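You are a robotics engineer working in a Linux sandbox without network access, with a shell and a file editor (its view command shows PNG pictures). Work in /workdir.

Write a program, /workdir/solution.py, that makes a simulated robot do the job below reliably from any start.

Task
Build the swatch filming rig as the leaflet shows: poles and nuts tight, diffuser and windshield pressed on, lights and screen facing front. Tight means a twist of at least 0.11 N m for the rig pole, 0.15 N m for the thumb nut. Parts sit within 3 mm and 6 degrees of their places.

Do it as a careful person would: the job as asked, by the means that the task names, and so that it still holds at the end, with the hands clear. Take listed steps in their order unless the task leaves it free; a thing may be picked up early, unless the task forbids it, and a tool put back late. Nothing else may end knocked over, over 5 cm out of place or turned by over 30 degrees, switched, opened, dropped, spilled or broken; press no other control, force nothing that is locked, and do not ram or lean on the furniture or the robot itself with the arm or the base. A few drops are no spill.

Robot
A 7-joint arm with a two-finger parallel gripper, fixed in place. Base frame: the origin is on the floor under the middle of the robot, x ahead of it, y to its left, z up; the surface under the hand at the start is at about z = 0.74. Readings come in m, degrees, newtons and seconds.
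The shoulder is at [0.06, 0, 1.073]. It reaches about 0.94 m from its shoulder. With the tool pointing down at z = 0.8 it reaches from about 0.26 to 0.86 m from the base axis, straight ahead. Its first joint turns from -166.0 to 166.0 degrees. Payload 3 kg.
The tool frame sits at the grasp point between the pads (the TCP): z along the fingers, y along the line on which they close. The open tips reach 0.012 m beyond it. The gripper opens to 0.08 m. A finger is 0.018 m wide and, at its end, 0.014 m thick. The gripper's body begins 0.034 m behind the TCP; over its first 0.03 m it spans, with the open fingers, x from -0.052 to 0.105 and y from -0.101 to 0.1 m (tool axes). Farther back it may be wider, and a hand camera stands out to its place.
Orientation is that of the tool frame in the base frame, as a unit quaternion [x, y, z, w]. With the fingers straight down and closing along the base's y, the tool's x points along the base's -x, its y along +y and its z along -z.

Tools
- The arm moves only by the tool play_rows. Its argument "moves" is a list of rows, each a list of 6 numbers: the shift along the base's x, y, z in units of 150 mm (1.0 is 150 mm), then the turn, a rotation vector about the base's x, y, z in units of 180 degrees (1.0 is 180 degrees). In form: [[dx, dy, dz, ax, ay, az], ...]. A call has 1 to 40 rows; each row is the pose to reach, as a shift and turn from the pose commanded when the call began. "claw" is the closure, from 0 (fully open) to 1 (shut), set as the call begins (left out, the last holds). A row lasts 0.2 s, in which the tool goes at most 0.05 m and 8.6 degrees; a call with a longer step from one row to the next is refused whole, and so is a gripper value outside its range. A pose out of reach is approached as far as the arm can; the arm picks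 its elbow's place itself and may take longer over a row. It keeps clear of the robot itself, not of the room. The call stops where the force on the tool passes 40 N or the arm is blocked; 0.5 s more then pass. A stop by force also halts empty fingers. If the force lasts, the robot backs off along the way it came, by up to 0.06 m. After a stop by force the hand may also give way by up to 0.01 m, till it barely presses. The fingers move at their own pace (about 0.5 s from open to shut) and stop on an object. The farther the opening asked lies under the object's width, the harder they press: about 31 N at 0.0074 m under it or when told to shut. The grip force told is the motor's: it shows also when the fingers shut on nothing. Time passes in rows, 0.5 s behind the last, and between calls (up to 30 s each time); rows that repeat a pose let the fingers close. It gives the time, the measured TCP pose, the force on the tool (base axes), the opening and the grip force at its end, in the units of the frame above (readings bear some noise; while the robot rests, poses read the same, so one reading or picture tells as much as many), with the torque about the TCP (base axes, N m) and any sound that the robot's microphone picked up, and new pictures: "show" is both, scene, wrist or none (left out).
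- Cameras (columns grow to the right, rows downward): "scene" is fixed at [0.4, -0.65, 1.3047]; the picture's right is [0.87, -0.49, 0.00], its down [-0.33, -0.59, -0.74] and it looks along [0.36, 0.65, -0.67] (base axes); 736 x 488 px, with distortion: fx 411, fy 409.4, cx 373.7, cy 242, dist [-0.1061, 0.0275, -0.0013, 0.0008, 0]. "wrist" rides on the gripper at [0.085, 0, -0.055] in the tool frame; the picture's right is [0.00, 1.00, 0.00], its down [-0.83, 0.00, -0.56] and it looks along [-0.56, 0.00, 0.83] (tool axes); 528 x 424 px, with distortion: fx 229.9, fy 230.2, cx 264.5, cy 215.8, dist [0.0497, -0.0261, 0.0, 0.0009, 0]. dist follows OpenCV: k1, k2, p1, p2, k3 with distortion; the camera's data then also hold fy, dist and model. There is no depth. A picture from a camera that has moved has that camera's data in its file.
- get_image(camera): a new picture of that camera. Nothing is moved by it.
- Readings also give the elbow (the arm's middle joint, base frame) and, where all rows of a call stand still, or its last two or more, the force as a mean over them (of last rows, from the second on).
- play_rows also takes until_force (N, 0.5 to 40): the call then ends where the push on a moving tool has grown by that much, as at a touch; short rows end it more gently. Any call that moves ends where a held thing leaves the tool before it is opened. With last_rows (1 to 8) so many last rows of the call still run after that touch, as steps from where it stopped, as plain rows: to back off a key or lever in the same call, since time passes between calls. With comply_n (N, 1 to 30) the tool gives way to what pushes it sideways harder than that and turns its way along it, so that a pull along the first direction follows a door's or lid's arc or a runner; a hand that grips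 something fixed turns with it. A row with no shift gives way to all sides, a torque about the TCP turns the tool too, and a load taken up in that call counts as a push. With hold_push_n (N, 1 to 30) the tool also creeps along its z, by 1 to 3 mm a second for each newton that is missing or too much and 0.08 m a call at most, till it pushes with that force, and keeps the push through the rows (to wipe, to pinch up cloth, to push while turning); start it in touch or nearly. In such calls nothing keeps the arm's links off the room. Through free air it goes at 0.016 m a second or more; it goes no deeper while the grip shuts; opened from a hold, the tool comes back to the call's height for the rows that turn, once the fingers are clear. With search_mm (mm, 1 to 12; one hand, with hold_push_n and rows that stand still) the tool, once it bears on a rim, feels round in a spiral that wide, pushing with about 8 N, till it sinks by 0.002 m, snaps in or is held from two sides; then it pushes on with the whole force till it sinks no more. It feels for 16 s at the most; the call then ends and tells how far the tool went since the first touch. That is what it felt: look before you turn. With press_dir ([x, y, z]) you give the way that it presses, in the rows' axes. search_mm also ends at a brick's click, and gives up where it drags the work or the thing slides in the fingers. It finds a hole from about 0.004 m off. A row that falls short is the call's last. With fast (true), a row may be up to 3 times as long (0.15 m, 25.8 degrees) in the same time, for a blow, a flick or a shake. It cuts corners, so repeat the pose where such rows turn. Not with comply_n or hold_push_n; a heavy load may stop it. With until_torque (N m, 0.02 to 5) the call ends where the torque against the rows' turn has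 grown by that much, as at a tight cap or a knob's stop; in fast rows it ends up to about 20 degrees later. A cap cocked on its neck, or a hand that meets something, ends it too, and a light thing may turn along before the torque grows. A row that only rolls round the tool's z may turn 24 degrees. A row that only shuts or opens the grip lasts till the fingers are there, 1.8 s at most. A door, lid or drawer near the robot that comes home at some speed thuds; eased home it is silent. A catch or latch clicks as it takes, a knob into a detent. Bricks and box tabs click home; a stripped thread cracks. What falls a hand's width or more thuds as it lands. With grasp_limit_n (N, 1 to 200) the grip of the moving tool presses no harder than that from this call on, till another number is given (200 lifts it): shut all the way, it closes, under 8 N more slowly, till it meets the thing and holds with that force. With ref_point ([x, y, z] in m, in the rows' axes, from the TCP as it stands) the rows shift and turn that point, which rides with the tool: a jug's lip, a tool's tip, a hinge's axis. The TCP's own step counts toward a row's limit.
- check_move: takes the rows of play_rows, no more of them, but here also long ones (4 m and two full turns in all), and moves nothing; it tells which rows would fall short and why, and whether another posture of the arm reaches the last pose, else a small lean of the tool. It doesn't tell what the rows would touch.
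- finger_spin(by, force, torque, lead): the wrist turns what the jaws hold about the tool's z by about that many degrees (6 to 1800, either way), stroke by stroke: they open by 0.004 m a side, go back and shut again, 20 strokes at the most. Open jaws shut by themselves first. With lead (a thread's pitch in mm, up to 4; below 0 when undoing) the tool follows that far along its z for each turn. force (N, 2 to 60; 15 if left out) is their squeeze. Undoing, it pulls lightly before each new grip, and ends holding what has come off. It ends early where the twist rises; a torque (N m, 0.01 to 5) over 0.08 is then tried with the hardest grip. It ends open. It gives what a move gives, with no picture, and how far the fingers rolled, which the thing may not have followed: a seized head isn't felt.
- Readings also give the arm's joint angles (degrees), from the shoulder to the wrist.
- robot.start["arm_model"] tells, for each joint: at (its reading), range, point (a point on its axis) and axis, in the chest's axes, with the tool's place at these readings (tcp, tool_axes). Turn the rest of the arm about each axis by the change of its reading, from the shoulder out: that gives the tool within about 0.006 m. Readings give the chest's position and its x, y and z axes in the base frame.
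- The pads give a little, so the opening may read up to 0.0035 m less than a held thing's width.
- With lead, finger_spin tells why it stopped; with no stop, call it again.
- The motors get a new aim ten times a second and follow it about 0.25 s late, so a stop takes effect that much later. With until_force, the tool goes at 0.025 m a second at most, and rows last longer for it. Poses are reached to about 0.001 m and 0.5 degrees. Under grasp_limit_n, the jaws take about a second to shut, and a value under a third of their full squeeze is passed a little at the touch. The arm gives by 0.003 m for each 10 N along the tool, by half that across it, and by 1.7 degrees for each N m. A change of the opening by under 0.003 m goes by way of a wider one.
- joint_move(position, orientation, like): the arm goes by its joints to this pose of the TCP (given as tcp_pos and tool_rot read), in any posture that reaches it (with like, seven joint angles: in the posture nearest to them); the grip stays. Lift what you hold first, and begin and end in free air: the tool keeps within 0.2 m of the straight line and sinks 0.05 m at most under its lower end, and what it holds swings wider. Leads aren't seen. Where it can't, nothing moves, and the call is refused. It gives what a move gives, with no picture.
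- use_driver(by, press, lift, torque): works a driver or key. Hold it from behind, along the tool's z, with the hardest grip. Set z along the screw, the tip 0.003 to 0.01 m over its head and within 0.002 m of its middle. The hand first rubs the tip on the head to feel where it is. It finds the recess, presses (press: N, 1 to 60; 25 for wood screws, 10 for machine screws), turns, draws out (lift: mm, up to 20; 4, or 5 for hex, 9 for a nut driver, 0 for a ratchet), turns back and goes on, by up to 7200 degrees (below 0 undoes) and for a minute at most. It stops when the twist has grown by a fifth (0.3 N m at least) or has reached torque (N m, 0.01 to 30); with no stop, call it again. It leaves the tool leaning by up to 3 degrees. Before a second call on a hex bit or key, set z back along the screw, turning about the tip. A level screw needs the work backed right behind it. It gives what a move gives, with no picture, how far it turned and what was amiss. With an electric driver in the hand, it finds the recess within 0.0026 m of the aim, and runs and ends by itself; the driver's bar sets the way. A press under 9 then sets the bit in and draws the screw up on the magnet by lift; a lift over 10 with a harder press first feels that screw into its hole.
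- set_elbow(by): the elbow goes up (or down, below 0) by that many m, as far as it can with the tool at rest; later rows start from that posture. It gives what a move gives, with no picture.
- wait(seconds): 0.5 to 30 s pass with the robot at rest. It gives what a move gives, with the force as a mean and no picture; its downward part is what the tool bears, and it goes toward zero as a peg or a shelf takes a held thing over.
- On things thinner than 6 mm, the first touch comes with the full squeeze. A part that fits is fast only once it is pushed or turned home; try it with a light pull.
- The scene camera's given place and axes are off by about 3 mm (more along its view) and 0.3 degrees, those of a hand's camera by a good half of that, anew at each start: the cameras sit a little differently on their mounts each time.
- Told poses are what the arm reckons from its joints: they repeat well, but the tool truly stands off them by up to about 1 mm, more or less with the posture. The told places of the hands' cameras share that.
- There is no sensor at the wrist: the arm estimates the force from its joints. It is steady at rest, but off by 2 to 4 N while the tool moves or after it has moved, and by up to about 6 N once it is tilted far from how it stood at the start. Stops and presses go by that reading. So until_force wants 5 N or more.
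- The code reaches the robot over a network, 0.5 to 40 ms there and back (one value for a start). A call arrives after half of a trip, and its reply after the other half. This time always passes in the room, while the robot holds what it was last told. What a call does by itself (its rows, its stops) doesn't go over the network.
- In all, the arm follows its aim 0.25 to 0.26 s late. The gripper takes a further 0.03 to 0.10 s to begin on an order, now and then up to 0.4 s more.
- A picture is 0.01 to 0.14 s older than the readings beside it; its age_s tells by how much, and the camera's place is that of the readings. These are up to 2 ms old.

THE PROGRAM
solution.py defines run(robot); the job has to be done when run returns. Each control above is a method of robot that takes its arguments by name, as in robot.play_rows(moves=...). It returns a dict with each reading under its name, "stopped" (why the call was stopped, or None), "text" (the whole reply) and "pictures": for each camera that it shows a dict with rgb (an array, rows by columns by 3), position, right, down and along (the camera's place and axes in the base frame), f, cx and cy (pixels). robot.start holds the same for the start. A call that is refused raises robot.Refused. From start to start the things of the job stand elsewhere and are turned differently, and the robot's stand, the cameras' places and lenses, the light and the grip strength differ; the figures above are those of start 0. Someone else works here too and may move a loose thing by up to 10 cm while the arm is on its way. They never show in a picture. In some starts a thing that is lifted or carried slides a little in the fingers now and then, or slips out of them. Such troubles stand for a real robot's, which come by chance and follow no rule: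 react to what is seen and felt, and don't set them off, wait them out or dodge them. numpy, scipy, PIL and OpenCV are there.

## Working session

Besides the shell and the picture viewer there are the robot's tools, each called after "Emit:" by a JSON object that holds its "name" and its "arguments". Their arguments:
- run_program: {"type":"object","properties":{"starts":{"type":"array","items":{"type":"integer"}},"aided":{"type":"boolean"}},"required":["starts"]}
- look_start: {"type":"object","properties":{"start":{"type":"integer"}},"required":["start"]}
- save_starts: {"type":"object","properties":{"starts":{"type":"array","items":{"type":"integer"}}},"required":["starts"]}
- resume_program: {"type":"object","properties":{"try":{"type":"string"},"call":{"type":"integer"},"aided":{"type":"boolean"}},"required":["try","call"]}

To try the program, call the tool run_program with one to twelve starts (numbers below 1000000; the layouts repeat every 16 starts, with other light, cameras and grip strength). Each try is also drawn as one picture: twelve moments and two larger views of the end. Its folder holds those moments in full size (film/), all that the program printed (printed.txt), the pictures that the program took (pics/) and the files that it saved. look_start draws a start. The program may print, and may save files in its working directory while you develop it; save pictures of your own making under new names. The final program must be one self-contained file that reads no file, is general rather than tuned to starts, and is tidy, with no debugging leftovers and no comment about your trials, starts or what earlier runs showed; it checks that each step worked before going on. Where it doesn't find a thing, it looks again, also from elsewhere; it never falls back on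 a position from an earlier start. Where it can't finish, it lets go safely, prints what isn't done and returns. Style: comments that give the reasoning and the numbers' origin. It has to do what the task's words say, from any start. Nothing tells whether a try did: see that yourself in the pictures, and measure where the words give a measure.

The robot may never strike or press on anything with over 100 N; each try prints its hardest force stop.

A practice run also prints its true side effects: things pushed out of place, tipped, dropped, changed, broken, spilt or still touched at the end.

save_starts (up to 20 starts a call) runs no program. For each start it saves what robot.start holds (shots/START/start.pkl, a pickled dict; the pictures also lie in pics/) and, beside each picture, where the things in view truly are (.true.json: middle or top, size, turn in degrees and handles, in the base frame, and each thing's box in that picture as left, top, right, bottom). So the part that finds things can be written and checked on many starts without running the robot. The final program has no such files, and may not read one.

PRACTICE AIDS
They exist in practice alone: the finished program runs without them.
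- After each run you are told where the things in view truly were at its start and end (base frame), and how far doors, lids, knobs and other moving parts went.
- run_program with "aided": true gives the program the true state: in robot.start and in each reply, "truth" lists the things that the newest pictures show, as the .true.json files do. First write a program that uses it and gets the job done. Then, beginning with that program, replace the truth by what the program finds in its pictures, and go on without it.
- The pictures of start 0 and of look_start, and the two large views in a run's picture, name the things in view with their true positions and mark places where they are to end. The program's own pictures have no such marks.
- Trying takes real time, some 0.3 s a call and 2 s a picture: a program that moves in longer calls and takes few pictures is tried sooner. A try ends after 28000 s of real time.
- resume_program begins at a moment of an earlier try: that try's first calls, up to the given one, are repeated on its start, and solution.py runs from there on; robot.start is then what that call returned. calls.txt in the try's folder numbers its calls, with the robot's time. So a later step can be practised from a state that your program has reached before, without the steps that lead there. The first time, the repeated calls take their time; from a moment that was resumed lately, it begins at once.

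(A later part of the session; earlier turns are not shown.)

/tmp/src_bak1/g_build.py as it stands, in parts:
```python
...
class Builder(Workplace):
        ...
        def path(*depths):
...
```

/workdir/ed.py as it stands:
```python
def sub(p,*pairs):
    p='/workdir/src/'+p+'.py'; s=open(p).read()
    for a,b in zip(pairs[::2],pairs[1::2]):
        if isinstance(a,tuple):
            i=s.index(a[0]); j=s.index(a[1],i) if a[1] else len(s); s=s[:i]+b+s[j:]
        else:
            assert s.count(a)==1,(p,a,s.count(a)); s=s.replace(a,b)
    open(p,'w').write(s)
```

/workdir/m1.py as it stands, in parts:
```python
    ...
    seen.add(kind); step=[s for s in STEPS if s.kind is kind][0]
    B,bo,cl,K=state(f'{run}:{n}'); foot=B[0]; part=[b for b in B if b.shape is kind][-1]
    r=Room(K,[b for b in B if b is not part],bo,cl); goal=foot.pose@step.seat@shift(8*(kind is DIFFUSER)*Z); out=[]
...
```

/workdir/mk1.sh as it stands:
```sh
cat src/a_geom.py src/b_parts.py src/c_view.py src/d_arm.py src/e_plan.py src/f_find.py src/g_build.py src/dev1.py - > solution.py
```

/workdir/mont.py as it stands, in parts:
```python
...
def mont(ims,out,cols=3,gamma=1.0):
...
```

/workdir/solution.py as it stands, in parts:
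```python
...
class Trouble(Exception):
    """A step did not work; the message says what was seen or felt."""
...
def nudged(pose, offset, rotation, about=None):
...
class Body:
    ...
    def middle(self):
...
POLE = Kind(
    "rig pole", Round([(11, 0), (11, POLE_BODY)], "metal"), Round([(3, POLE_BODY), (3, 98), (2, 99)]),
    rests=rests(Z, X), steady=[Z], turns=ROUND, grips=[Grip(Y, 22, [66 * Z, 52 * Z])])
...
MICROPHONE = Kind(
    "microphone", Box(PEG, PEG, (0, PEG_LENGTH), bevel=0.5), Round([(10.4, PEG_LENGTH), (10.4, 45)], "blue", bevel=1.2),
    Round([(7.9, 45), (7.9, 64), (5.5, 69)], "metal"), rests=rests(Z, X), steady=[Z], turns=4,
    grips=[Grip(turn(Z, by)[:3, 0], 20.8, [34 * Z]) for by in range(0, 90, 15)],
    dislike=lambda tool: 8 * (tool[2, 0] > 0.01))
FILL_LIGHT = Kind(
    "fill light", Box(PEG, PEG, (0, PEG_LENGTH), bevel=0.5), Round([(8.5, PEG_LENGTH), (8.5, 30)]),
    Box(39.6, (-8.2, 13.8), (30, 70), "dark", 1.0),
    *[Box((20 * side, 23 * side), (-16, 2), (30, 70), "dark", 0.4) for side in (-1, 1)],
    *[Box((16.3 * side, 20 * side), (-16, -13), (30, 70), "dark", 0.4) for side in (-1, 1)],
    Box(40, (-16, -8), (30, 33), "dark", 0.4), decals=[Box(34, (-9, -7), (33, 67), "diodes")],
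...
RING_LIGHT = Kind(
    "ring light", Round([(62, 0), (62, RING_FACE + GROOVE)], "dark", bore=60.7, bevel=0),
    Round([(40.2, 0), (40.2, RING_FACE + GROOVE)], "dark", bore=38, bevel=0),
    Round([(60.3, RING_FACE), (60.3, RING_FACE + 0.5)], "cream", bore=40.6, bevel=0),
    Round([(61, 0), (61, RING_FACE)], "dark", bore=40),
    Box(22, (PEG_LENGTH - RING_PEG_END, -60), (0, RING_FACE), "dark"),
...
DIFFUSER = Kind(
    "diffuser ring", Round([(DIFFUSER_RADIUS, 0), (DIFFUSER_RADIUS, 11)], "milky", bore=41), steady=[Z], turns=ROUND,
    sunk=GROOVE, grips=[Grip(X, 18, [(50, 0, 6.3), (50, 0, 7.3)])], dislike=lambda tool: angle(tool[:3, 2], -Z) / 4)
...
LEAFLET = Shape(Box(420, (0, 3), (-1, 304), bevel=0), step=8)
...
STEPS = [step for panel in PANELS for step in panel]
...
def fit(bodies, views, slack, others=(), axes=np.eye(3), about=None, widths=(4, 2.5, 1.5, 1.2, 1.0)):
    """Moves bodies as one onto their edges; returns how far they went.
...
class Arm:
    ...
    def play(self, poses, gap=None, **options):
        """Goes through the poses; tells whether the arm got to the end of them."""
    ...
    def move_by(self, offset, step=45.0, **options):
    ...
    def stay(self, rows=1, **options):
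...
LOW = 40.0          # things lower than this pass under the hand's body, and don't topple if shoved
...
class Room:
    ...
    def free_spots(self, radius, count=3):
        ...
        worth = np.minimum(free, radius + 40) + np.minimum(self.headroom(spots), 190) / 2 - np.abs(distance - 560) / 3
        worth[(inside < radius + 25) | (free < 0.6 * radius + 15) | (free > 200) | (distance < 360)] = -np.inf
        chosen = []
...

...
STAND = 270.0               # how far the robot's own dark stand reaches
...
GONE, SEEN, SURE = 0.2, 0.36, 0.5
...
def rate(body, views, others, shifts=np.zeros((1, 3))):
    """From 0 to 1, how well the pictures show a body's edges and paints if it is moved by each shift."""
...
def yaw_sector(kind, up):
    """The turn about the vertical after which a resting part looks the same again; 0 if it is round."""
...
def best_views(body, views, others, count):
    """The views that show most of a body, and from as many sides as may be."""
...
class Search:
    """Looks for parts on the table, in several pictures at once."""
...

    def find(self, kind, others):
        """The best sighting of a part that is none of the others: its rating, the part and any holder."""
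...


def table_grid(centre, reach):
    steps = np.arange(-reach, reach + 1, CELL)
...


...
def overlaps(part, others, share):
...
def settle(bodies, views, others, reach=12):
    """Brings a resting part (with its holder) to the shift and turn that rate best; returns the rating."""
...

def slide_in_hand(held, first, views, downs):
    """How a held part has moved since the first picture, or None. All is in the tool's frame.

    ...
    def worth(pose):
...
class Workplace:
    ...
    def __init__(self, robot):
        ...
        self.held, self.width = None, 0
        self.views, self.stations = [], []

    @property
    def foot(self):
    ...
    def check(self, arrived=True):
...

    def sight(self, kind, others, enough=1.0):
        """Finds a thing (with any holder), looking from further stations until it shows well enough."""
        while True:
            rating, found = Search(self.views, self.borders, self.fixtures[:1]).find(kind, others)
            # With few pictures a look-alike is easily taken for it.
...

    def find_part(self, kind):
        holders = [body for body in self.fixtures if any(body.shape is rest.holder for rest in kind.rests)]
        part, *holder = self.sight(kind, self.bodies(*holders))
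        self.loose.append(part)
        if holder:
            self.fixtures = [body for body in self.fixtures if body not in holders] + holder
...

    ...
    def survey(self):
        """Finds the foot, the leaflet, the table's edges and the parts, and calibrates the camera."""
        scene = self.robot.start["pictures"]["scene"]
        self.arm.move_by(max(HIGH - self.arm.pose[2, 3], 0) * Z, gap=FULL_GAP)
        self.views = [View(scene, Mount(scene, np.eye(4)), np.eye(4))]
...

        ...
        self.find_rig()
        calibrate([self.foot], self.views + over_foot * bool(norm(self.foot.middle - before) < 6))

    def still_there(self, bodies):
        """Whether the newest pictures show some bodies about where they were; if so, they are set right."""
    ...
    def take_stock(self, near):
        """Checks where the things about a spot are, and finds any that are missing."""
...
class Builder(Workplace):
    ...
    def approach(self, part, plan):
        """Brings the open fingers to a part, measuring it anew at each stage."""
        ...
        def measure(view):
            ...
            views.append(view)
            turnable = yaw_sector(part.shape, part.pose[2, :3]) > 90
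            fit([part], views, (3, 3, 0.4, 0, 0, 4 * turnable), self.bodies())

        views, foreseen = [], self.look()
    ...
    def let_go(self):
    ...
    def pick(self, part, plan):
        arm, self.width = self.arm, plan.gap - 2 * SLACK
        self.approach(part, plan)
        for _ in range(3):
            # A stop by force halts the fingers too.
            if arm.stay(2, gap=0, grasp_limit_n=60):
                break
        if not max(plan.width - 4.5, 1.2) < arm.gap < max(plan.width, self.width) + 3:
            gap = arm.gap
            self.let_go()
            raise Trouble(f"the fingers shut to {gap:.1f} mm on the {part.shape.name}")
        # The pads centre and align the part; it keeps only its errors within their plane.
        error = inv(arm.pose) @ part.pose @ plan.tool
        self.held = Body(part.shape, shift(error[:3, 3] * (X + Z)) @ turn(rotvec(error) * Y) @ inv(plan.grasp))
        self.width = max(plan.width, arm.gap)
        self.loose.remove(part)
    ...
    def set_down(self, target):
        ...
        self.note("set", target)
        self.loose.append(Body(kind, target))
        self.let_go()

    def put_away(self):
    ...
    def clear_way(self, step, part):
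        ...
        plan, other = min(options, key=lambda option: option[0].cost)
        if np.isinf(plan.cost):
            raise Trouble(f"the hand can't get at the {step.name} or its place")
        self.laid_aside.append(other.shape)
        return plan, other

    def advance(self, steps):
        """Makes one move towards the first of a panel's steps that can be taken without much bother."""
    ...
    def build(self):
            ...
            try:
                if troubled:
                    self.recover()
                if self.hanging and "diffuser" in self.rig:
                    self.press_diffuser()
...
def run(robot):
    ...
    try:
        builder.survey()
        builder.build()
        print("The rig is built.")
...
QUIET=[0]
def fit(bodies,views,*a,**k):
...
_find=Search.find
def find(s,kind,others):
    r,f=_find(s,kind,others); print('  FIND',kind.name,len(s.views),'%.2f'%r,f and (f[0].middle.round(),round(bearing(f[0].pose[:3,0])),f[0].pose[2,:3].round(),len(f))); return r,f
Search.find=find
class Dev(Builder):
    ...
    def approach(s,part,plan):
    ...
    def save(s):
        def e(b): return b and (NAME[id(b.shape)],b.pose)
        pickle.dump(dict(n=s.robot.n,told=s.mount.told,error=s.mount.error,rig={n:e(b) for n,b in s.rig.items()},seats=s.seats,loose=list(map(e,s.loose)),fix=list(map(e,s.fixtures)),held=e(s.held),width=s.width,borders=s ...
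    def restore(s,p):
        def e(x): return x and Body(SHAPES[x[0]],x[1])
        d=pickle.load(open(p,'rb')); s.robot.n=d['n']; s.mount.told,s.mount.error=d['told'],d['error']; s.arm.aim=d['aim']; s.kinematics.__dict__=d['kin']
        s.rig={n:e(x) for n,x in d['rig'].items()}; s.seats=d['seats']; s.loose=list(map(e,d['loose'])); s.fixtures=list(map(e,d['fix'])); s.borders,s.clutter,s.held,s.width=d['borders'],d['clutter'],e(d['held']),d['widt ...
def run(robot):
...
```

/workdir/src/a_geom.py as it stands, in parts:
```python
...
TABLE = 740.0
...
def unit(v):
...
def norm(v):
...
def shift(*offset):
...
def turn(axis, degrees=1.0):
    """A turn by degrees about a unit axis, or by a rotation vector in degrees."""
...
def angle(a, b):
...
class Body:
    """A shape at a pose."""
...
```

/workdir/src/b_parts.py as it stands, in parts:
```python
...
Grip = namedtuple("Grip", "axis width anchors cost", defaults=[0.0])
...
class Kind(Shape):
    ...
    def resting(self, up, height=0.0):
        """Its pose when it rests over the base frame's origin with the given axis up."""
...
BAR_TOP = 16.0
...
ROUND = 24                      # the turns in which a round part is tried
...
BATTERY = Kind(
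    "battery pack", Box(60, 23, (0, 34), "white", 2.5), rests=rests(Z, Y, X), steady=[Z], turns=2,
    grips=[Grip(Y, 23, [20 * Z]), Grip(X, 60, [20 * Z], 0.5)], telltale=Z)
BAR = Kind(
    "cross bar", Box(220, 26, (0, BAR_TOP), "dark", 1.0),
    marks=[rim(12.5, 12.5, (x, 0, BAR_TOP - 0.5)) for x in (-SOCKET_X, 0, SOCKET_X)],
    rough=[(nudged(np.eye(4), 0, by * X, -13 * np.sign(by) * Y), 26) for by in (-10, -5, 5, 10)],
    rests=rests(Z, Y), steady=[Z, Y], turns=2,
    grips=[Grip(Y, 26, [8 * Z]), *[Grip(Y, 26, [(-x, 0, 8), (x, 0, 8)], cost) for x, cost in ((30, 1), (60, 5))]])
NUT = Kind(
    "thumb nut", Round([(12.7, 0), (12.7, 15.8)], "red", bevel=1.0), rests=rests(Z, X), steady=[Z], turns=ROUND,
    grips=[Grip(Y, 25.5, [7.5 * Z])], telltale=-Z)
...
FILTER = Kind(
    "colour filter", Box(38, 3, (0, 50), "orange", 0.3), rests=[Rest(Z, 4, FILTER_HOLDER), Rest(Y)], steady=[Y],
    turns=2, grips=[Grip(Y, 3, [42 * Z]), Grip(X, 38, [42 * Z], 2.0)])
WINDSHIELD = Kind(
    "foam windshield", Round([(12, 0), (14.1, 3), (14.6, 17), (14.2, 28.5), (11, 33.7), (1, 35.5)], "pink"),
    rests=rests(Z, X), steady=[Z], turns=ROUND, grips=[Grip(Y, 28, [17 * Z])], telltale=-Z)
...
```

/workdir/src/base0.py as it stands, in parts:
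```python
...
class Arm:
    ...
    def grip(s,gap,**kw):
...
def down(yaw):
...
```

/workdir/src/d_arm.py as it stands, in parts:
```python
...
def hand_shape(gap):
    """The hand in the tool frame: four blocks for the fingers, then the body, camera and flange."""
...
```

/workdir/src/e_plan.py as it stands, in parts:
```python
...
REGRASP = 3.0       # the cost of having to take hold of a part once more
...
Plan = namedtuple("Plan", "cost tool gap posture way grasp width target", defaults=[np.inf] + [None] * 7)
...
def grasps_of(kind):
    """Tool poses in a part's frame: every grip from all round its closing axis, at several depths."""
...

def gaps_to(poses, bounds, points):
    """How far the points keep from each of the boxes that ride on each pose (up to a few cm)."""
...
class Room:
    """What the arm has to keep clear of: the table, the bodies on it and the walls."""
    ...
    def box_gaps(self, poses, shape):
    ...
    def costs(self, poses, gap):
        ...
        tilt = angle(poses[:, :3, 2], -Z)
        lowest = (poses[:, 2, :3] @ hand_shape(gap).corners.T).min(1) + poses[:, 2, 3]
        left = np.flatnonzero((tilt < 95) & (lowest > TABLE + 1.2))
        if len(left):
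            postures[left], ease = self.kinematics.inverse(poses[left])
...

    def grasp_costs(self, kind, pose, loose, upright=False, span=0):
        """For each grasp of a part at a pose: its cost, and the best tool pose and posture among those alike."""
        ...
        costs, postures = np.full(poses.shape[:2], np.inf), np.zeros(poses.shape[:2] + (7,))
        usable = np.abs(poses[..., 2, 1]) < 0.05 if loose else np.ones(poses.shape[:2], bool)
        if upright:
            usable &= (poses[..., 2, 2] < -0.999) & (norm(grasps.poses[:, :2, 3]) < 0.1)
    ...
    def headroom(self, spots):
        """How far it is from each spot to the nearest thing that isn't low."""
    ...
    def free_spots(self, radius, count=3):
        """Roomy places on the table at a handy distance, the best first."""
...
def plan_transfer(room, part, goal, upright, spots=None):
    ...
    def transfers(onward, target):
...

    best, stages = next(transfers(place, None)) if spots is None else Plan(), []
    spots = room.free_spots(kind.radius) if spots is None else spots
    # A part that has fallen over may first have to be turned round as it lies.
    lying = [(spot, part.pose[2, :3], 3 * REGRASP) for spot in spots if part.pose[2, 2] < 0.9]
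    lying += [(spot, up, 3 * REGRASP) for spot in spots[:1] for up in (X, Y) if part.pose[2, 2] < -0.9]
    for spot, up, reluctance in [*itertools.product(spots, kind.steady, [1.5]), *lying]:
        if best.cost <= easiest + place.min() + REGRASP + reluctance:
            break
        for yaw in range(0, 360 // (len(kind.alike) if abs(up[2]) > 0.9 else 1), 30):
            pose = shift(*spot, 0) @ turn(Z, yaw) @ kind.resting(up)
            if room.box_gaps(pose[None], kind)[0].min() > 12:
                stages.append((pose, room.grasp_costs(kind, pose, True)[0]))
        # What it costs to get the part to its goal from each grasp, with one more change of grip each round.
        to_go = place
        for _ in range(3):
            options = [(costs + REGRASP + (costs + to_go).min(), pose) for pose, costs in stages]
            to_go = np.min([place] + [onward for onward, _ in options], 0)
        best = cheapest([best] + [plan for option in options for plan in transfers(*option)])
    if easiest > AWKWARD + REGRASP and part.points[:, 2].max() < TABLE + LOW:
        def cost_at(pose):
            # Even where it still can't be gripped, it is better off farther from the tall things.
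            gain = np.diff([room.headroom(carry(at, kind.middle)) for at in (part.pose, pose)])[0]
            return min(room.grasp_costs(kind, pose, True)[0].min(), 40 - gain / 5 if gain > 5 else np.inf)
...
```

```bash
cd /workdir; cat > /tmp/e.py <<'E'
from ed import sub
sub('b_parts','''    steady: how it may be set down. rough: turns that the shutting fingers may give it, with the width
    that they then span. turns: in how many turns about z it fits alike. sunk: fingers keep above this z.
    dislike: what a grasp costs extra, given the tool's pose in the part's frame. telltale: the side
    with print or a hole, if little else tells its top from its bottom.
''','''    steady: how it may be set down. tips: how it comes to rest, and from which side, if let go leaning.
    rough: turns that the shutting fingers may give it, with the width that they then span. turns: in how
    many turns about z it fits alike. sunk: fingers keep above this z. dislike: what a grasp costs extra,
    given the tool's pose in the part's frame. telltale: the side with print or a hole, if little else
    tells its top from its bottom.
''','''steady=(), grips=(), rough=(), turns=1, sunk=-99,
                 dislike''','''steady=(), tips=(), grips=(), rough=(), turns=1, sunk=-99,
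                 dislike''','''self.sunk, self.dislike, self.telltale = sunk, dislike, telltale''','''self.tips, self.sunk, self.dislike, self.telltale = tips, sunk, dislike, telltale''',
'''    grips=[Grip(Y, 23, [20 * Z]), Grip(X, 60''','''    tips=[(Z, Y), (Y, -Z)], grips=[Grip(Y, 23, [20 * Z]), Grip(X, 60''',
'''steady=[Z, Y], turns=2,
    grips=[Grip(Y, 26, [8 * Z]), *''','''steady=[Z], tips=[(Z, Y), (Y, -Z)], turns=2,
    grips=[Grip(Y, 26, [8 * Z]), Grip(Z, BAR_TOP, [8 * Z]),
           *''','''    grips=[Grip(Y, 25.5''','''    tips=[(Z, X), (X, -Z)], grips=[Grip(Y, 25.5''',
'''steady=[-Y, Y],
    grips=[Grip(X, 46, [(0, -6, 54)])])''','''steady=[-Y, Y, Z], tips=[(-Y, -Z)],
    grips=[Grip(X, 46, [(0, -6, 54)]), Grip(Y, 30, [(x, -1.1, 54) for x in (-12, 12)], 12)])''',
'''grips=[Grip(Y, 3, [42 * Z]), Grip(X, 38, [42 * Z], 2.0)])''','''grips=[Grip(Y, 3, [42 * Z]), Grip(X, 38, [42 * Z, 49 * Z], 2.0)])''',
'''steady=[Z], turns=ROUND, grips=[Grip(Y, 28''','''steady=[Z], tips=[(Z, X)], turns=ROUND, grips=[Grip(Y, 28''',
'''for by in (-40, -20, 20, 40)], grips=[Grip(X, 30, [36 * Z]), Grip''','''for by in (-40, -20, 20, 40)],
    grips=[Grip(X, 30, [36 * Z, 47 * Z]), Grip''')
sub('e_plan','''        sides = [side for across in (Z, np.cross(Z, grip.axis)) for side in (across, -across)]
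''','''        first = Y if grip.axis[2] else Z
        sides = [side for across in (first, np.cross(first, grip.axis)) for side in (across, -across)]
''','''            ahead = turn(grip.axis, tilt)[:3, 2]
''','''            ahead = turn(grip.axis, tilt)[:3, :3] @ first
''','(3, 6, 8.5, 10.5, 12)','(3, 6, 9, 10.5, 12)','if share > 0.3]','if share > 0.25]',
('''    # A part that has fallen over may first''','''        # What it costs to get the part'''),'''    # A part that has fallen over may first have to be turned round as it lies. So near the table the hand
    # can only tip it by 75 degrees, and lets it fall the rest of the way.
    ways = [(up, up, 1.5) for up in kind.steady]
    if part.pose[2, 2] < 0.9:
        ways += [(unit(up + np.tan(np.radians(15)) * side), up, 2 * REGRASP) for up, side in kind.tips]
        ways += [(part.pose[2, :3].round(),) * 2 + (3 * REGRASP,)]
    for spot, (left, up, reluctance) in itertools.product(spots, ways):
        if best.cost <= easiest + place.min() + REGRASP + reluctance:
            continue
        for yaw in range(0, 360 // (len(kind.alike) if abs(left[2]) == 1 else 1), 30):
            poses = [shift(*spot, 0) @ turn(Z, yaw) @ kind.resting(axis) for axis in [left, up][:1 + (left is not up)]]
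            if room.box_gaps(poses[0][None], kind)[0].min() > 12:
                costs = [room.grasp_costs(kind, pose, True)[0] for pose in poses]
                stages.append((poses[0], costs[0], costs[-1]))
''','''[(costs + REGRASP + (costs + to_go).min(), pose) for pose, costs in stages]''','''[(leave + REGRASP + (take + to_go).min(), pose) for pose, leave, take in stages]''')
E
PYTHONPATH=. python3 /tmp/e.py; cat > w12.py <<'E'
from u0 import *
print({k.name[:6]:len(grasps_of(k).cost) for k in KINDS.values() if k.grips})
B,bo,cl,K=state('028_57:300') if os.path.exists('runs/028_start57/state300.pkl') else state('028_56:372')
r=Room(K,[b for b in B if b.shape is not WINDSHIELD],bo,cl)
for kind,u in ((WINDSHIELD,X),(FILTER,Y),(BAR,Y)):
    pose=shift(*r.free_spots(kind.radius)[0],0)@kind.resting(u); c,P,q=r.grasp_costs(kind,pose,True); G=grasps_of(kind)
    print(kind.name,c.min(),np.isfinite(c).sum(),sorted(set(angle(G.poses[:,:3,2],-Z).round().astype(int).tolist())))
E
python3 w12.py; grep -n "^def turn" -A12 src/a_geom.py
```

```text
{'rig po': 890, 'batter': 1376, 'cross ': 1536, 'thumb ': 626, 'microp': 3672, 'fill l': 1341, 'colour': 1202, 'foam w': 640, 'ring l': 1157, 'diffus': 94, 'shutte': 1602, 'phone': 1254}
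foam windshield 0.015362335201712351 248 [0, 7, 8, 15, 22, 23, 30, 38, 45, 52, 60, 68, 75, 82, 83, 90, 97, 98, 105, 112, 113, 120, 128, 135, 142, 150, 158, 165, 172, 180]
colour filter 3.8414433250767255 4 [0, 7, 8, 15, 22, 23, 30, 38, 45, 52, 60, 68, 75, 82, 83, 90, 97, 98, 105, 112, 113, 120, 128, 135, 142, 150, 158, 165, 172, 180]
cross bar 0.0014422168585170843 180 [0, 7, 8, 15, 22, 23, 30, 38, 45, 52, 90, 128, 135, 142, 150, 158, 165, 172, 180]
41:def turn(axis, degrees=1.0):
42-    """A turn by degrees about a unit axis, or by a rotation vector in degrees."""
43-    pose = np.eye(4)
44-    pose[:3, :3] = cv2.Rodrigues(np.radians(degrees) * np.asarray(axis, float))[0]
45-    return pose
46-
47-
48-def inv(pose):
49-    return np.linalg.inv(pose)
50-
51-
52-def carry(pose, points):
53-    return np.asarray(points, float) @ pose[:3, :3].T + pose[:3, 3]
```

```bash
cd /workdir; (timeout 560 python3 m1.py 028_57 > o1.txt 2>&1 &) ; timeout 560 python3 m1.py 028_61 > o2.txt 2>&1; sleep 15; cat o1.txt o2.txt
```

```text
028_57 battery pack [0 1 0]: 5 via [0. 0.3 1. ] (23s) | [1 0 0]: 7 via [0. 0. 1.] (11s) | [ 0 0 -1]: 10 via [ 0.  1. -0.3] (65s)
028_57 rig pole [1 0 0]: 9 via [1. 0. 0.] (34s)
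028_57 cross bar [0 1 0]: inf (59s) | [ 0 0 -1]: inf (66s)
028_57 thumb nut [1 0 0]: 14 via [ 1.  0. -0.3] (96s) | [ 0 0 -1]: 16 via [ 1.  0. -0.3] (97s)
028_61 battery pack [0 1 0]: 5 via [0. 0.3 1. ] (29s) | [1 0 0]: 7 via [0. 0. 1.] (14s) | [ 0 0 -1]: 10 via [ 0.  1. -0.3] (82s)
028_61 rig pole [1 0 0]: 5 via [0. 0. 1.] (25s)
028_61 cross bar [0 1 0]: inf (58s) | [ 0 0 -1]: inf (64s)
028_61 thumb nut [1 0 0]: 12 via [ 1.  0. -0.3] (114s) | [ 0 0 -1]: 16 via [ 1.  0. -0.3] (122s)
```

```bash
cd /workdir; pkill -f m1.py; cat > /tmp/e.py <<'E'
from ed import sub
sub('b_parts','''tips: how it comes to rest, and from which side, if let go leaning.''','''tips: how it comes to rest if let go leaning so far to one side.''',
'''    tips=[(Z, Y), (Y, -Z)], grips''','''    tips=[(Z, 15, Y), (Y, 15, -Z)], grips''',
'''steady=[Z], tips=[(Z, Y), (Y, -Z)], turns=2,
    grips=[Grip(Y, 26, [8 * Z]), Grip(Z, BAR_TOP, [8 * Z]),
           *''','''steady=[Z], turns=2,
    grips=[Grip(Y, 26, [8 * Z]), *''','tips=[(Z, X), (X, -Z)]','tips=[(Z, 30, X), (X, 15, -Z)]','tips=[(-Y, -Z)]','tips=[(-Y, 15, -Z)]','tips=[(Z, X)]','tips=[(Z, 15, X)]')
sub('e_plan','''        first = Y if grip.axis[2] else Z
        sides = [side for across in (first, np.cross(first, grip.axis)) for side in (across, -across)]
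''','''        sides = [side for across in (Z, np.cross(Z, grip.axis)) for side in (across, -across)]
''','''[:3, :3] @ first
''','''[:3, 2]
''','''def gaps_to(poses''','''def above_table(poses, gap):
    return (poses[..., 2, :3] @ hand_shape(gap).corners.T).min(-1) + poses[..., 2, 3] > TABLE + 1.2


def grasps_on_table(kind, up):
    """Which of a part's grasps are level and clear of the table while it has the given axis up."""
    poses = kind.resting(up) @ kind.alike[:, None] @ grasps_of(kind).poses
    return ((np.abs(poses[..., 2, 1]) < 0.05) & above_table(poses, 0)).any(0)


def gaps_to(poses''','''        lowest = (poses[:, 2, :3] @ hand_shape(gap).corners.T).min(1) + poses[:, 2, 3]
        left = np.flatnonzero((tilt < 95) & (lowest > TABLE + 1.2))
''','''        left = np.flatnonzero((tilt < 95) & above_table(poses, gap))
''','''upright=False, span=0):''','''upright=False, span=0, wanted=True):''','''        usable = np.abs(poses[..., 2, 1]) < 0.05 if loose else np.ones(poses.shape[:2], bool)
''','''        usable = (np.abs(poses[..., 2, 1]) * loose < 0.05) & wanted
''',('''    best, stages = next(transfers''','''        # What it costs to get the part'''),'''    best, stages = next(transfers(place, None)) if spots is None else Plan(), []
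    spots = room.free_spots(kind.radius) if spots is None else spots
    # The axis that is up as the part is let go, and as it is taken again. One that has fallen over may have to
    # be turned round as it lies; so near the table the hand can't tip it fully, and lets it fall the rest.
    now, ways = part.pose[2, :3].round(), [(up, up, 1.5) for up in kind.steady]
    if now[2] < 1:
        ways += [(unit(up + np.tan(np.radians(by)) * side), up, 1.5) for up, by, side in kind.tips if up[2] > now[2]]
        ways += [(now, now, 2 * REGRASP)] * all((now != up).any() for up in kind.steady)
    for spot, (left, up, reluctance) in itertools.product(spots, ways):
        if best.cost <= easiest + place.min() + REGRASP + reluctance + len(stages) / 8:
            continue
        # Only those grasps are worked out that lead here, or on from here.
        come = [grasps_on_table(kind, other) for _, other, _ in ways if (other != up).any()]
        come += [costs < min(costs.min() + 2, np.sort(costs)[60]) if (up == now).all() else costs < np.inf
                 for _, costs, _, _ in picks]
        go = [place < np.inf] + [grasps_on_table(kind, other) for other, rest, _ in ways if (rest != up).any()]
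        for yaw in range(0, 360 // (len(kind.alike) if abs(left[2]) == 1 else 1), 30):
            pose, rest = (shift(*spot, 0) @ turn(Z, yaw) @ kind.resting(axis) for axis in (left, up))
            if room.box_gaps(pose[None], kind)[0].min() > 12:
                stages.append((pose, room.grasp_costs(kind, pose, True, wanted=np.any(come, 0))[0],
                               room.grasp_costs(kind, rest, True, wanted=np.any(go, 0))[0]))
''')
E
PYTHONPATH=. python3 /tmp/e.py; (timeout 500 python3 m1.py 028_57 'fill|micro|colour|foam|shut|phone|ring l' > o1.txt 2>&1 &) ; timeout 500 python3 m1.py 028_61 'batt|pole|nut|colour|foam|shut' > o2.txt 2>&1; while pgrep -f m1.py >/dev/null; do sleep 3; done; cat o1.txt o2.txt
```

```text
028_57 fill light [ 0 -1 0]: 2 (2s) | [0 1 0]: 6 via [0. 0. 1.] (12s) | [1 0 0]: 14 (12s) | [-1 0 0]: 15 (13s) | [ 0 0 -1]: 10 via [ 0. -1. -0.3] (14s) | [0 0 1]: 0 (2s)
028_57 microphone [1 0 0]: 18 via [1. 0. 0.] (40s)
028_57 colour filter [0 1 0]: 41 shove (2s)
028_57 foam windshield [1 0 0]: 44 shove (8s)
028_57 ring light [ 0 0 -1]: inf (12s)
028_57 shutter remote [0 1 0]: 5 (1s) | [1 0 0]: 8 via [0. 0. 1.] (10s)
028_57 phone [ 0 -1 0]: 5 (2s) | [0 1 0]: 8 via [0. 0. 1.] (7s) | [0 0 1]: 2 (2s)
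028_61 battery pack [0 1 0]: 5 via [0. 0.3 1. ] (11s) | [1 0 0]: 7 via [0. 0. 1.] (10s) | [ 0 0 -1]: 10 via [ 0.  1. -0.3] (22s)
028_61 rig pole [1 0 0]: 5 via [0. 0. 1.] (10s)
028_61 thumb nut [1 0 0]: 5 via [0.5 0. 0.9] (6s) | [ 0 0 -1]: 12 via [ 1.  0. -0.3] (23s)
028_61 colour filter [0 1 0]: 11 (4s)
028_61 foam windshield [1 0 0]: 2 (8s)
028_61 shutter remote [0 1 0]: 4 (1s) | [1 0 0]: 9 via [0. 0. 1.] (11s)
```

```bash
cd /workdir; grep "STEP" runs/028_start57/printed.txt | cut -c6-28 | tr '\n' ';'; cat > w12.py <<'E'
from u0 import *
import re
n=re.findall(r'STEP colour filter (\d+)',open('runs/028_start57/printed.txt').read())[0]
B,bo,cl,K=state('028_57:'+n)
r=Room(K,[b for b in B if b.shape is not WINDSHIELD],bo,cl); S=r.free_spots(WINDSHIELD.radius); print(S,r.headroom(np.array(S)),[norm(s-K.shoulder[:2]) for s in S])
for s in S:
    print([r.grasp_costs(WINDSHIELD,shift(*s,0)@turn(Z,y)@WINDSHIELD.resting(X),True)[0].min().round(1) for y in range(0,180,30)])
mont([plan_view(B+[Body(NUT,shift(*s,900)) for s in S],bo,cl,half=580,s=.4)[...,::-1]],'pics/a.png',1)
E
python3 w12.py
```

```text
battery pack 49 109.7 2;left pole 81 159.4 22:5;right pole 114 290.6 23;cross bar 149 411.9 23:;cross bar 178 459.3 23:;left nut 216 510.3 23:0;right nut 257 719.3 23:;right nut 285 757.3 23:;fill light 325 968.6 23;microphone 361 1014.6 2;colour filter 397 1076.;windshield 433 1127.6 2;ring light 466 1181.2 2;diffuser 506 1268.1 23:;shutter remote 549 1350;phone 586 1404.4 23:25:;[array([100., 560.]), array([260., 520.]), array([ 620., -100.])] [423.59 258.78 193.12] [np.float64(561.4196380605154), np.float64(557.0996409979098), np.float64(568.760063647229)]
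[np.float64(7.1), np.float64(inf), np.float64(inf), np.float64(inf), np.float64(1.4), np.float64(1.4)]
[np.float64(0.0), np.float64(0.0), np.float64(0.0), np.float64(0.0), np.float64(0.0), np.float64(0.0)]
[np.float64(0.0), np.float64(0.0), np.float64(0.0), np.float64(0.0), np.float64(0.0), np.float64(0.0)]
```

View /workdir/pics/a.png

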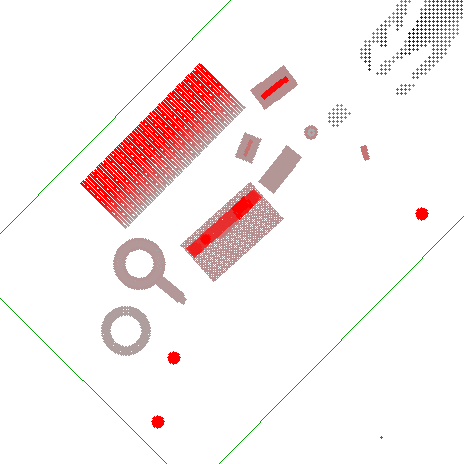

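```bash
cd /workdir; sed -n 1,30p src/a_geom.py | cut -c1-130; grep -n "def fit" -A12 src/c_view.py | cut -c1-150 | head -22; grep -n "sought" src/a_geom.py; grep -n "def nudged" -A6 src/a_geom.py
```

```text
import copy
import functools
import itertools
from collections import Counter, namedtuple

import cv2
import numpy as np
from scipy import ndimage
from scipy.spatial import KDTree
from scipy.spatial.transform import Rotation

# Lengths are in mm and angles in degrees, poses are 4 x 4 matrices in the base frame.
TABLE = 740.0
X, Y, Z = np.eye(3)


class Trouble(Exception):
    """A step did not work; the message says what was seen or felt."""


# ----------------------------------------------------------------------------- poses

def unit(v):
    return v / np.maximum(np.linalg.norm(v, axis=-1, keepdims=True), 1e-9)


def norm(v):
    return np.linalg.norm(v, axis=-1)


151:def fit(bodies, views, slack, others=(), axes=np.eye(3), about=None, widths=(4, 2.5, 1.5, 1.2, 1.0)):
152-    """Moves bodies as one onto their edges; returns how far they went.
153-
154-    slack says how far they may be off. Both are 3 shifts and 3 turns along the given axes.
155-    """
156-    about = np.mean([body.middle for body in bodies], 0) if about is None else about
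157-    prior = np.diag(1 / np.maximum(np.array(slack, float), 1e-3) ** 2)
158-    starts, moved = [body.pose for body in bodies], np.zeros(6)
159-    for width in widths:
160-        normal, pull = prior.copy(), -prior @ moved
161-        for view in views:
162-            sums = np.zeros((6, 7))
163-            for body in bodies:
252:    creases: whether the edges between two faces in view show. sought: the paints it is found by.
255:    def __init__(self, *solids, marks=(), decals=(), creases=True, sought=(), step=4.0):
257:        self.sought = sought or tuple(solid.paint for solid in solids if solid.paint)[:1]
70:def nudged(pose, offset, rotation, about=None):
71-    about = pose[:3, 3] if about is None else about
72-    return shift(about + offset) @ turn(rotation) @ shift(-about) @ pose
73-
74-
75-def angle(a, b):
76-    return np.degrees(np.arccos(np.clip(dot(unit(a), unit(b)), -1, 1)))
```

```bash
cd /workdir; cat > /tmp/e.py <<'E'
from ed import sub
sub('a_geom','''from scipy import ndimage
''','''from scipy import ndimage
from scipy.optimize import linprog
''','''def angle(a, b):''','''def askew(pose):
    """The sine of the angle between the vertical and the pose's nearest axis."""
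    return norm(np.sort(np.abs(pose[2, :3]))[:2])


def angle(a, b):''')
sub('f_find',('''    def find(self, kind, others):''','''def table_grid'''),'''    def find(self, kind, others, props):
        """The best sighting of a part that is none of the others: its rating, the part and any holder.

        It is sought on the table, and then on top of the props.
        """
        best, found = 0.0, []
        alike = [other for other in others if set(other.shape.sought) & set(kind.sought)]
        for on_top, rest in itertools.product([False] + [True] * bool(props), kind.rests):
            if on_top and rest.holder:
                continue
            # Once it is seen for sure, the other ways of resting need only be tried on that spot.
            sure, shapes = best > SURE, [kind] + [rest.holder] * bool(rest.holder)
            pose, beside = kind.resting(rest.up, rest.height + 6 * on_top), alike if on_top else others
            spots = [found[0].middle * (X + Y)] if sure else self.spots(Body(kind, pose), beside)
            for some in itertools.batched(itertools.islice(spots, 10 if on_top else 30), 10):
                guesses = [self.guess(shapes, shift(spot) @ pose, beside) for spot in some]
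                guesses = [guess for guess in guesses if on_top or not overlaps(Body(kind, guess[1]), others, 0.25)]
                for _, guess in sorted(guesses, key=lambda guess: -guess[0])[:2]:
                    bodies = [Body(shape, guess) for shape in shapes]
                    views = best_views(bodies[0], self.views, beside, 5)
                    rating = settle_on(bodies[0], views, props) if on_top else settle(bodies, views, others)
                    if rating > best + 0.03 * (sure + on_top) and not overlaps(bodies[0], others, 0.1):
                        best, found = rating, bodies
                if best > SURE:
                    break
        return best, found


''','''def slide_in_hand''','''def settle_on(part, views, props):
    """As settle, for a part that is raised and tilted by the low things under it; 0 if there are none."""
    under = np.concatenate([prop.points for prop in props])
    under = under[under[:, 2] < TABLE + LOW]
    for reach in (12, 6, 0):
        points = part.points
        floor = np.array([under[near, 2].max(initial=TABLE) for near in KDTree(under[:, :2]).query_ball_point(points[:, :2], 3)])
        if floor.max() == TABLE:
            return 0
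        # It rests where its middle is lowest with none of its points under the floor.
        levers = np.c_[np.ones(len(points)), np.cross(points - part.middle, Z)[:, :2]]
        rise, *tilt = linprog(X, -levers, points[:, 2] - floor, bounds=[(None, None)] + [(-0.4, 0.4)] * 2).x
        part.pose = nudged(part.pose, rise * Z, np.degrees([*tilt, 0]), part.middle)
        if reach:
            settle([part], views, props, reach)
    fit([part], views, (2, 2, 2, 4, 4, 3), props)
    return rate(part, views, props)[0]


def slide_in_hand''')
sub('e_plan','''(np.abs(poses[..., 2, 1]) * loose < 0.05) & wanted''','''(np.abs(poses[..., 2, 1]) * loose < 0.05 + askew(pose)) & wanted''',
'''        worth[(inside < radius + 25)''','''        worth += np.minimum(inside, 130)
        worth[(inside < radius + 25)''')
sub('g_build','''    def sight(self, kind, others, enough=1.0):''','''    def sight(self, kind, others, props=(), enough=1.0):''',
'''.find(kind, others)''','''.find(kind, others, props)''',
'''        part, *holder = self.sight(kind, self.bodies(*holders))
        self.loose.append(part)
''','''        part, *holder = self.sight(kind, self.bodies(*holders), self.bodies() * self.surveyed)
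        self.loose.append(part)
''','''        self.views, self.stations = [], []

''','''        self.views, self.stations, self.surveyed = [], [], False

''','''        scene = self.robot.start["pictures"]["scene"]
''','''        scene, self.rig, self.loose, self.fixtures = self.robot.start["pictures"]["scene"], {}, [], []
''','''bool(norm(self.foot.middle - before) < 6))
''','''bool(norm(self.foot.middle - before) < 6))
        self.surveyed = True
''','''                if troubled:
                    self.recover()
''','''                if not self.surveyed:
                    self.survey()
                elif troubled:
                    self.recover()
''','''        builder.survey()
''','','''            turnable = yaw_sector(part.shape, part.pose[2, :3]) > 90
            fit([part], views, (3, 3, 0.4, 0, 0, 4 * turnable), self.bodies())
''','''            turnable, propped = yaw_sector(part.shape, part.pose[2, :3]) > 90, askew(part.pose) > 0.002
            fit([part], views, (3, 3, 0.4 + propped, 2 * propped, 2 * propped, 4 * turnable), self.bodies())
''','''        self.approach(part, plan)
        for _ in range(3):
''','''        self.approach(part, plan)
        if part.points[:, 2].max() < TABLE + 6:
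            # The tips only get hold of so low an edge if they are right down on the table.
            arm.move_by(-4 * Z, 0.8, until_force=5)
        for _ in range(3):
''','''        self.loose.append(Body(kind, target))
        self.let_go()
''','''        self.let_go()
        if askew(target) > 0.1:
            self.take_stock(target[:3, 3])
        else:
            self.loose.append(Body(kind, target))
''','''        if np.isinf(plan.cost):
            raise Trouble(f"the hand can't get at the {step.name} or its place")
''','''        if np.isinf(plan.cost):
            # The part may not be where and as it is thought to be.
            self.loose.remove(part)
            self.take_stock(part.middle)
            raise Trouble(f"the hand can't get at the {step.name} or its place")
''')
sub('dev1','def find(s,kind,others):\n    r,f=_find(s,kind,others);','def find(s,kind,others,props):\n    QUIET[0]+=1; r,f=_find(s,kind,others,props); QUIET[0]-=1;','f[0].pose[2,:3].round()','f[0].pose[2,:3].round(2)',
'''s.clutter,s.held,s.width=d['borders'],d['clutter'],e(d['held']),d['width']''','''s.clutter,s.held,s.width=d['borders'],d['clutter'],e(d['held']),d['width']; s.surveyed=True; s.hanging=d.get('hanging',False)''','''aim=s.arm.aim,''','''aim=s.arm.aim,hanging=s.hanging,''')
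E
PYTHONPATH=. python3 /tmp/e.py; cat > x_drop.py <<'E'
PATIENCE=60
def HOOK(b):
    rng=np.random.default_rng(int(abs(b.foot.middle[0])*1000)); done=set(); P=dict(default=.45); P.update(DROPS)
    _pick=b.pick
    def pick(part,plan):
        _pick(part,plan); k=part.shape.name
        if k not in done and rng.random()<P.get(k,P['default']):
            way=unit((b.foot.middle-part.middle)*(X+Y))*rng.uniform(0,30); up=rng.uniform(0,50)
            b.arm.move_by(up*Z); print('DROP',k,b.robot.n,round(up),way.round()); done.add(k)
            b.arm.play([shift(way*(i+1)/2+10*(i+1)*Z)@b.arm.aim for i in range(2)],gap=min(b.width+25,80)); b.arm.stay(2,gap=0); b.check()
        done.add(k)
    b.pick=pick
    _rec=b.recover; count=Counter()
    def recover():
        count[len(b.rig)]+=1
        if count[len(b.rig)]>3:
            k=b.kind_now; count[len(b.rig)]=0; print('SKIP',k.name)
            if k in (POLE,BAR): raise KeyboardInterrupt
            gone={k,{MICROPHONE:WINDSHIELD,FILL_LIGHT:FILTER,RING_LIGHT:DIFFUSER}.get(k)}
            STEPS[:]=[s for s in STEPS if s.kind not in gone or s.name in b.rig]
        _rec()
    b.recover=recover
    _adv=b.advance
    def advance(steps): b.kind_now=steps[0].kind; _adv(steps)
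    b.advance=advance
    _sight=b.sight
    def sight(kind,*a,**k):
        b.stations=b.stations[:max(0,4-len(b.views)//4)]
        try: return _sight(kind,*a,**k)
        except Trouble: b.kind_now=kind; count[len(b.rig)]+=3; raise
    b.sight=sight
DROPS={'rig pole':.3,'cross bar':.2,'ring light':.3,'diffuser ring':.3,'colour filter':.7,'phone':.7,'shutter remote':.7}
E
sh mk1.sh < x_drop.py; python3 -m py_compile solution.py; cat > m2.py <<'E'
from u0 import *
import sys
for run in sys.argv[1:]:
    V=build_views(run)[:21]; st=int(run[4:]); n=min(int(f[5:-4]) for f in os.listdir('runs/'+run.replace('_','_start')) if f.startswith('state')); B,bo,cl,K=state(f'{run}:{n}')
    for v in V: v.mount=V[19].mount
    V=V[:20]; tr=[b for b in world(st) if b.shape is DIFFUSER][0]; others=[b for b in B if b.shape is not DIFFUSER]; t=time.time()
    S=Search(V,bo,[b for b in B if b.shape is LEAFLET]); r,f=S.find(DIFFUSER,others,())
    sp=[round(norm((s-tr.middle)[:2])) for s in itertools.islice(S.spots(Body(DIFFUSER,DIFFUSER.resting(Z)),others),5)]
    print(run,'%.2f'%r,f and round(norm(f[0].middle-tr.middle),1),sp,'%.0fs'%(time.time()-t),flush=True)
E
(python3 m2.py 028_58 028_49 028_52 028_53 028_54 028_55 027_48 027_50 > o1.txt 2>&1 &); python3 m2.py 028_56 028_57 028_60 028_61 028_62 028_63 027_51 027_59 >o2.txt 2>&1; while pgrep -f m2.py >/dev/null; do sleep 2; done; cat o1.txt o2.txt
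```

```text
028_58 0.62 0.9 [1052, 1161, 1211, 1118, 48] 3s
028_49 0.65 0.6 [47, 1188, 41, 49, 49] 3s
028_52 0.64 1.6 [1077, 1189, 51, 38, 1117] 3s
028_53 0.61 0.5 [1158, 1056, 1115, 1199, 48] 3s
028_54 0.64 1.1 [1115, 55, 47, 1159, 37] 3s
028_55 0.67 0.9 [1051, 1156, 1093, 44, 44] 3s
027_48 0.69 2.8 [1059, 1159, 1104, 34, 27] 3s
027_50 0.67 0.9 [1090, 1186, 50, 41, 40] 3s
028_56 0.61 0.7 [1079, 1268, 1192, 46, 1225] 3s
028_57 0.63 1.0 [1177, 49, 39, 45, 44] 3s
028_60 0.58 2.0 [1117, 1214, 60, 38, 1255] 3s
028_61 0.70 0.9 [1036, 994, 51, 41, 42] 3s
028_62 0.59 2.5 [38, 36, 1078, 46, 45] 3s
028_63 0.65 1.3 [1086, 1196, 1128, 56, 37] 3s
027_51 0.69 0.9 [1070, 1179, 52, 1134, 47] 3s
027_59 0.62 0.8 [1200, 41, 1155, 1096, 43] 3s
```

```bash
cd /workdir; cat > /tmp/e.py <<'E'
from ed import sub
sub('f_find','''STAND = 270.0               # how far the robot's own dark stand reaches''','''STAND, REACH = 270.0, 1020.0        # how far the robot's own dark stand reaches, and how far its hand''',
'''(norm(points[..., :2]) > STAND)''','''(norm(points[..., :2]) > STAND) & (norm(points[..., :2]) < REACH)''')
E
PYTHONPATH=. python3 /tmp/e.py; sh mk1.sh < x_drop.py; python3 -m py_compile solution.py
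```

```text
(no output)
```

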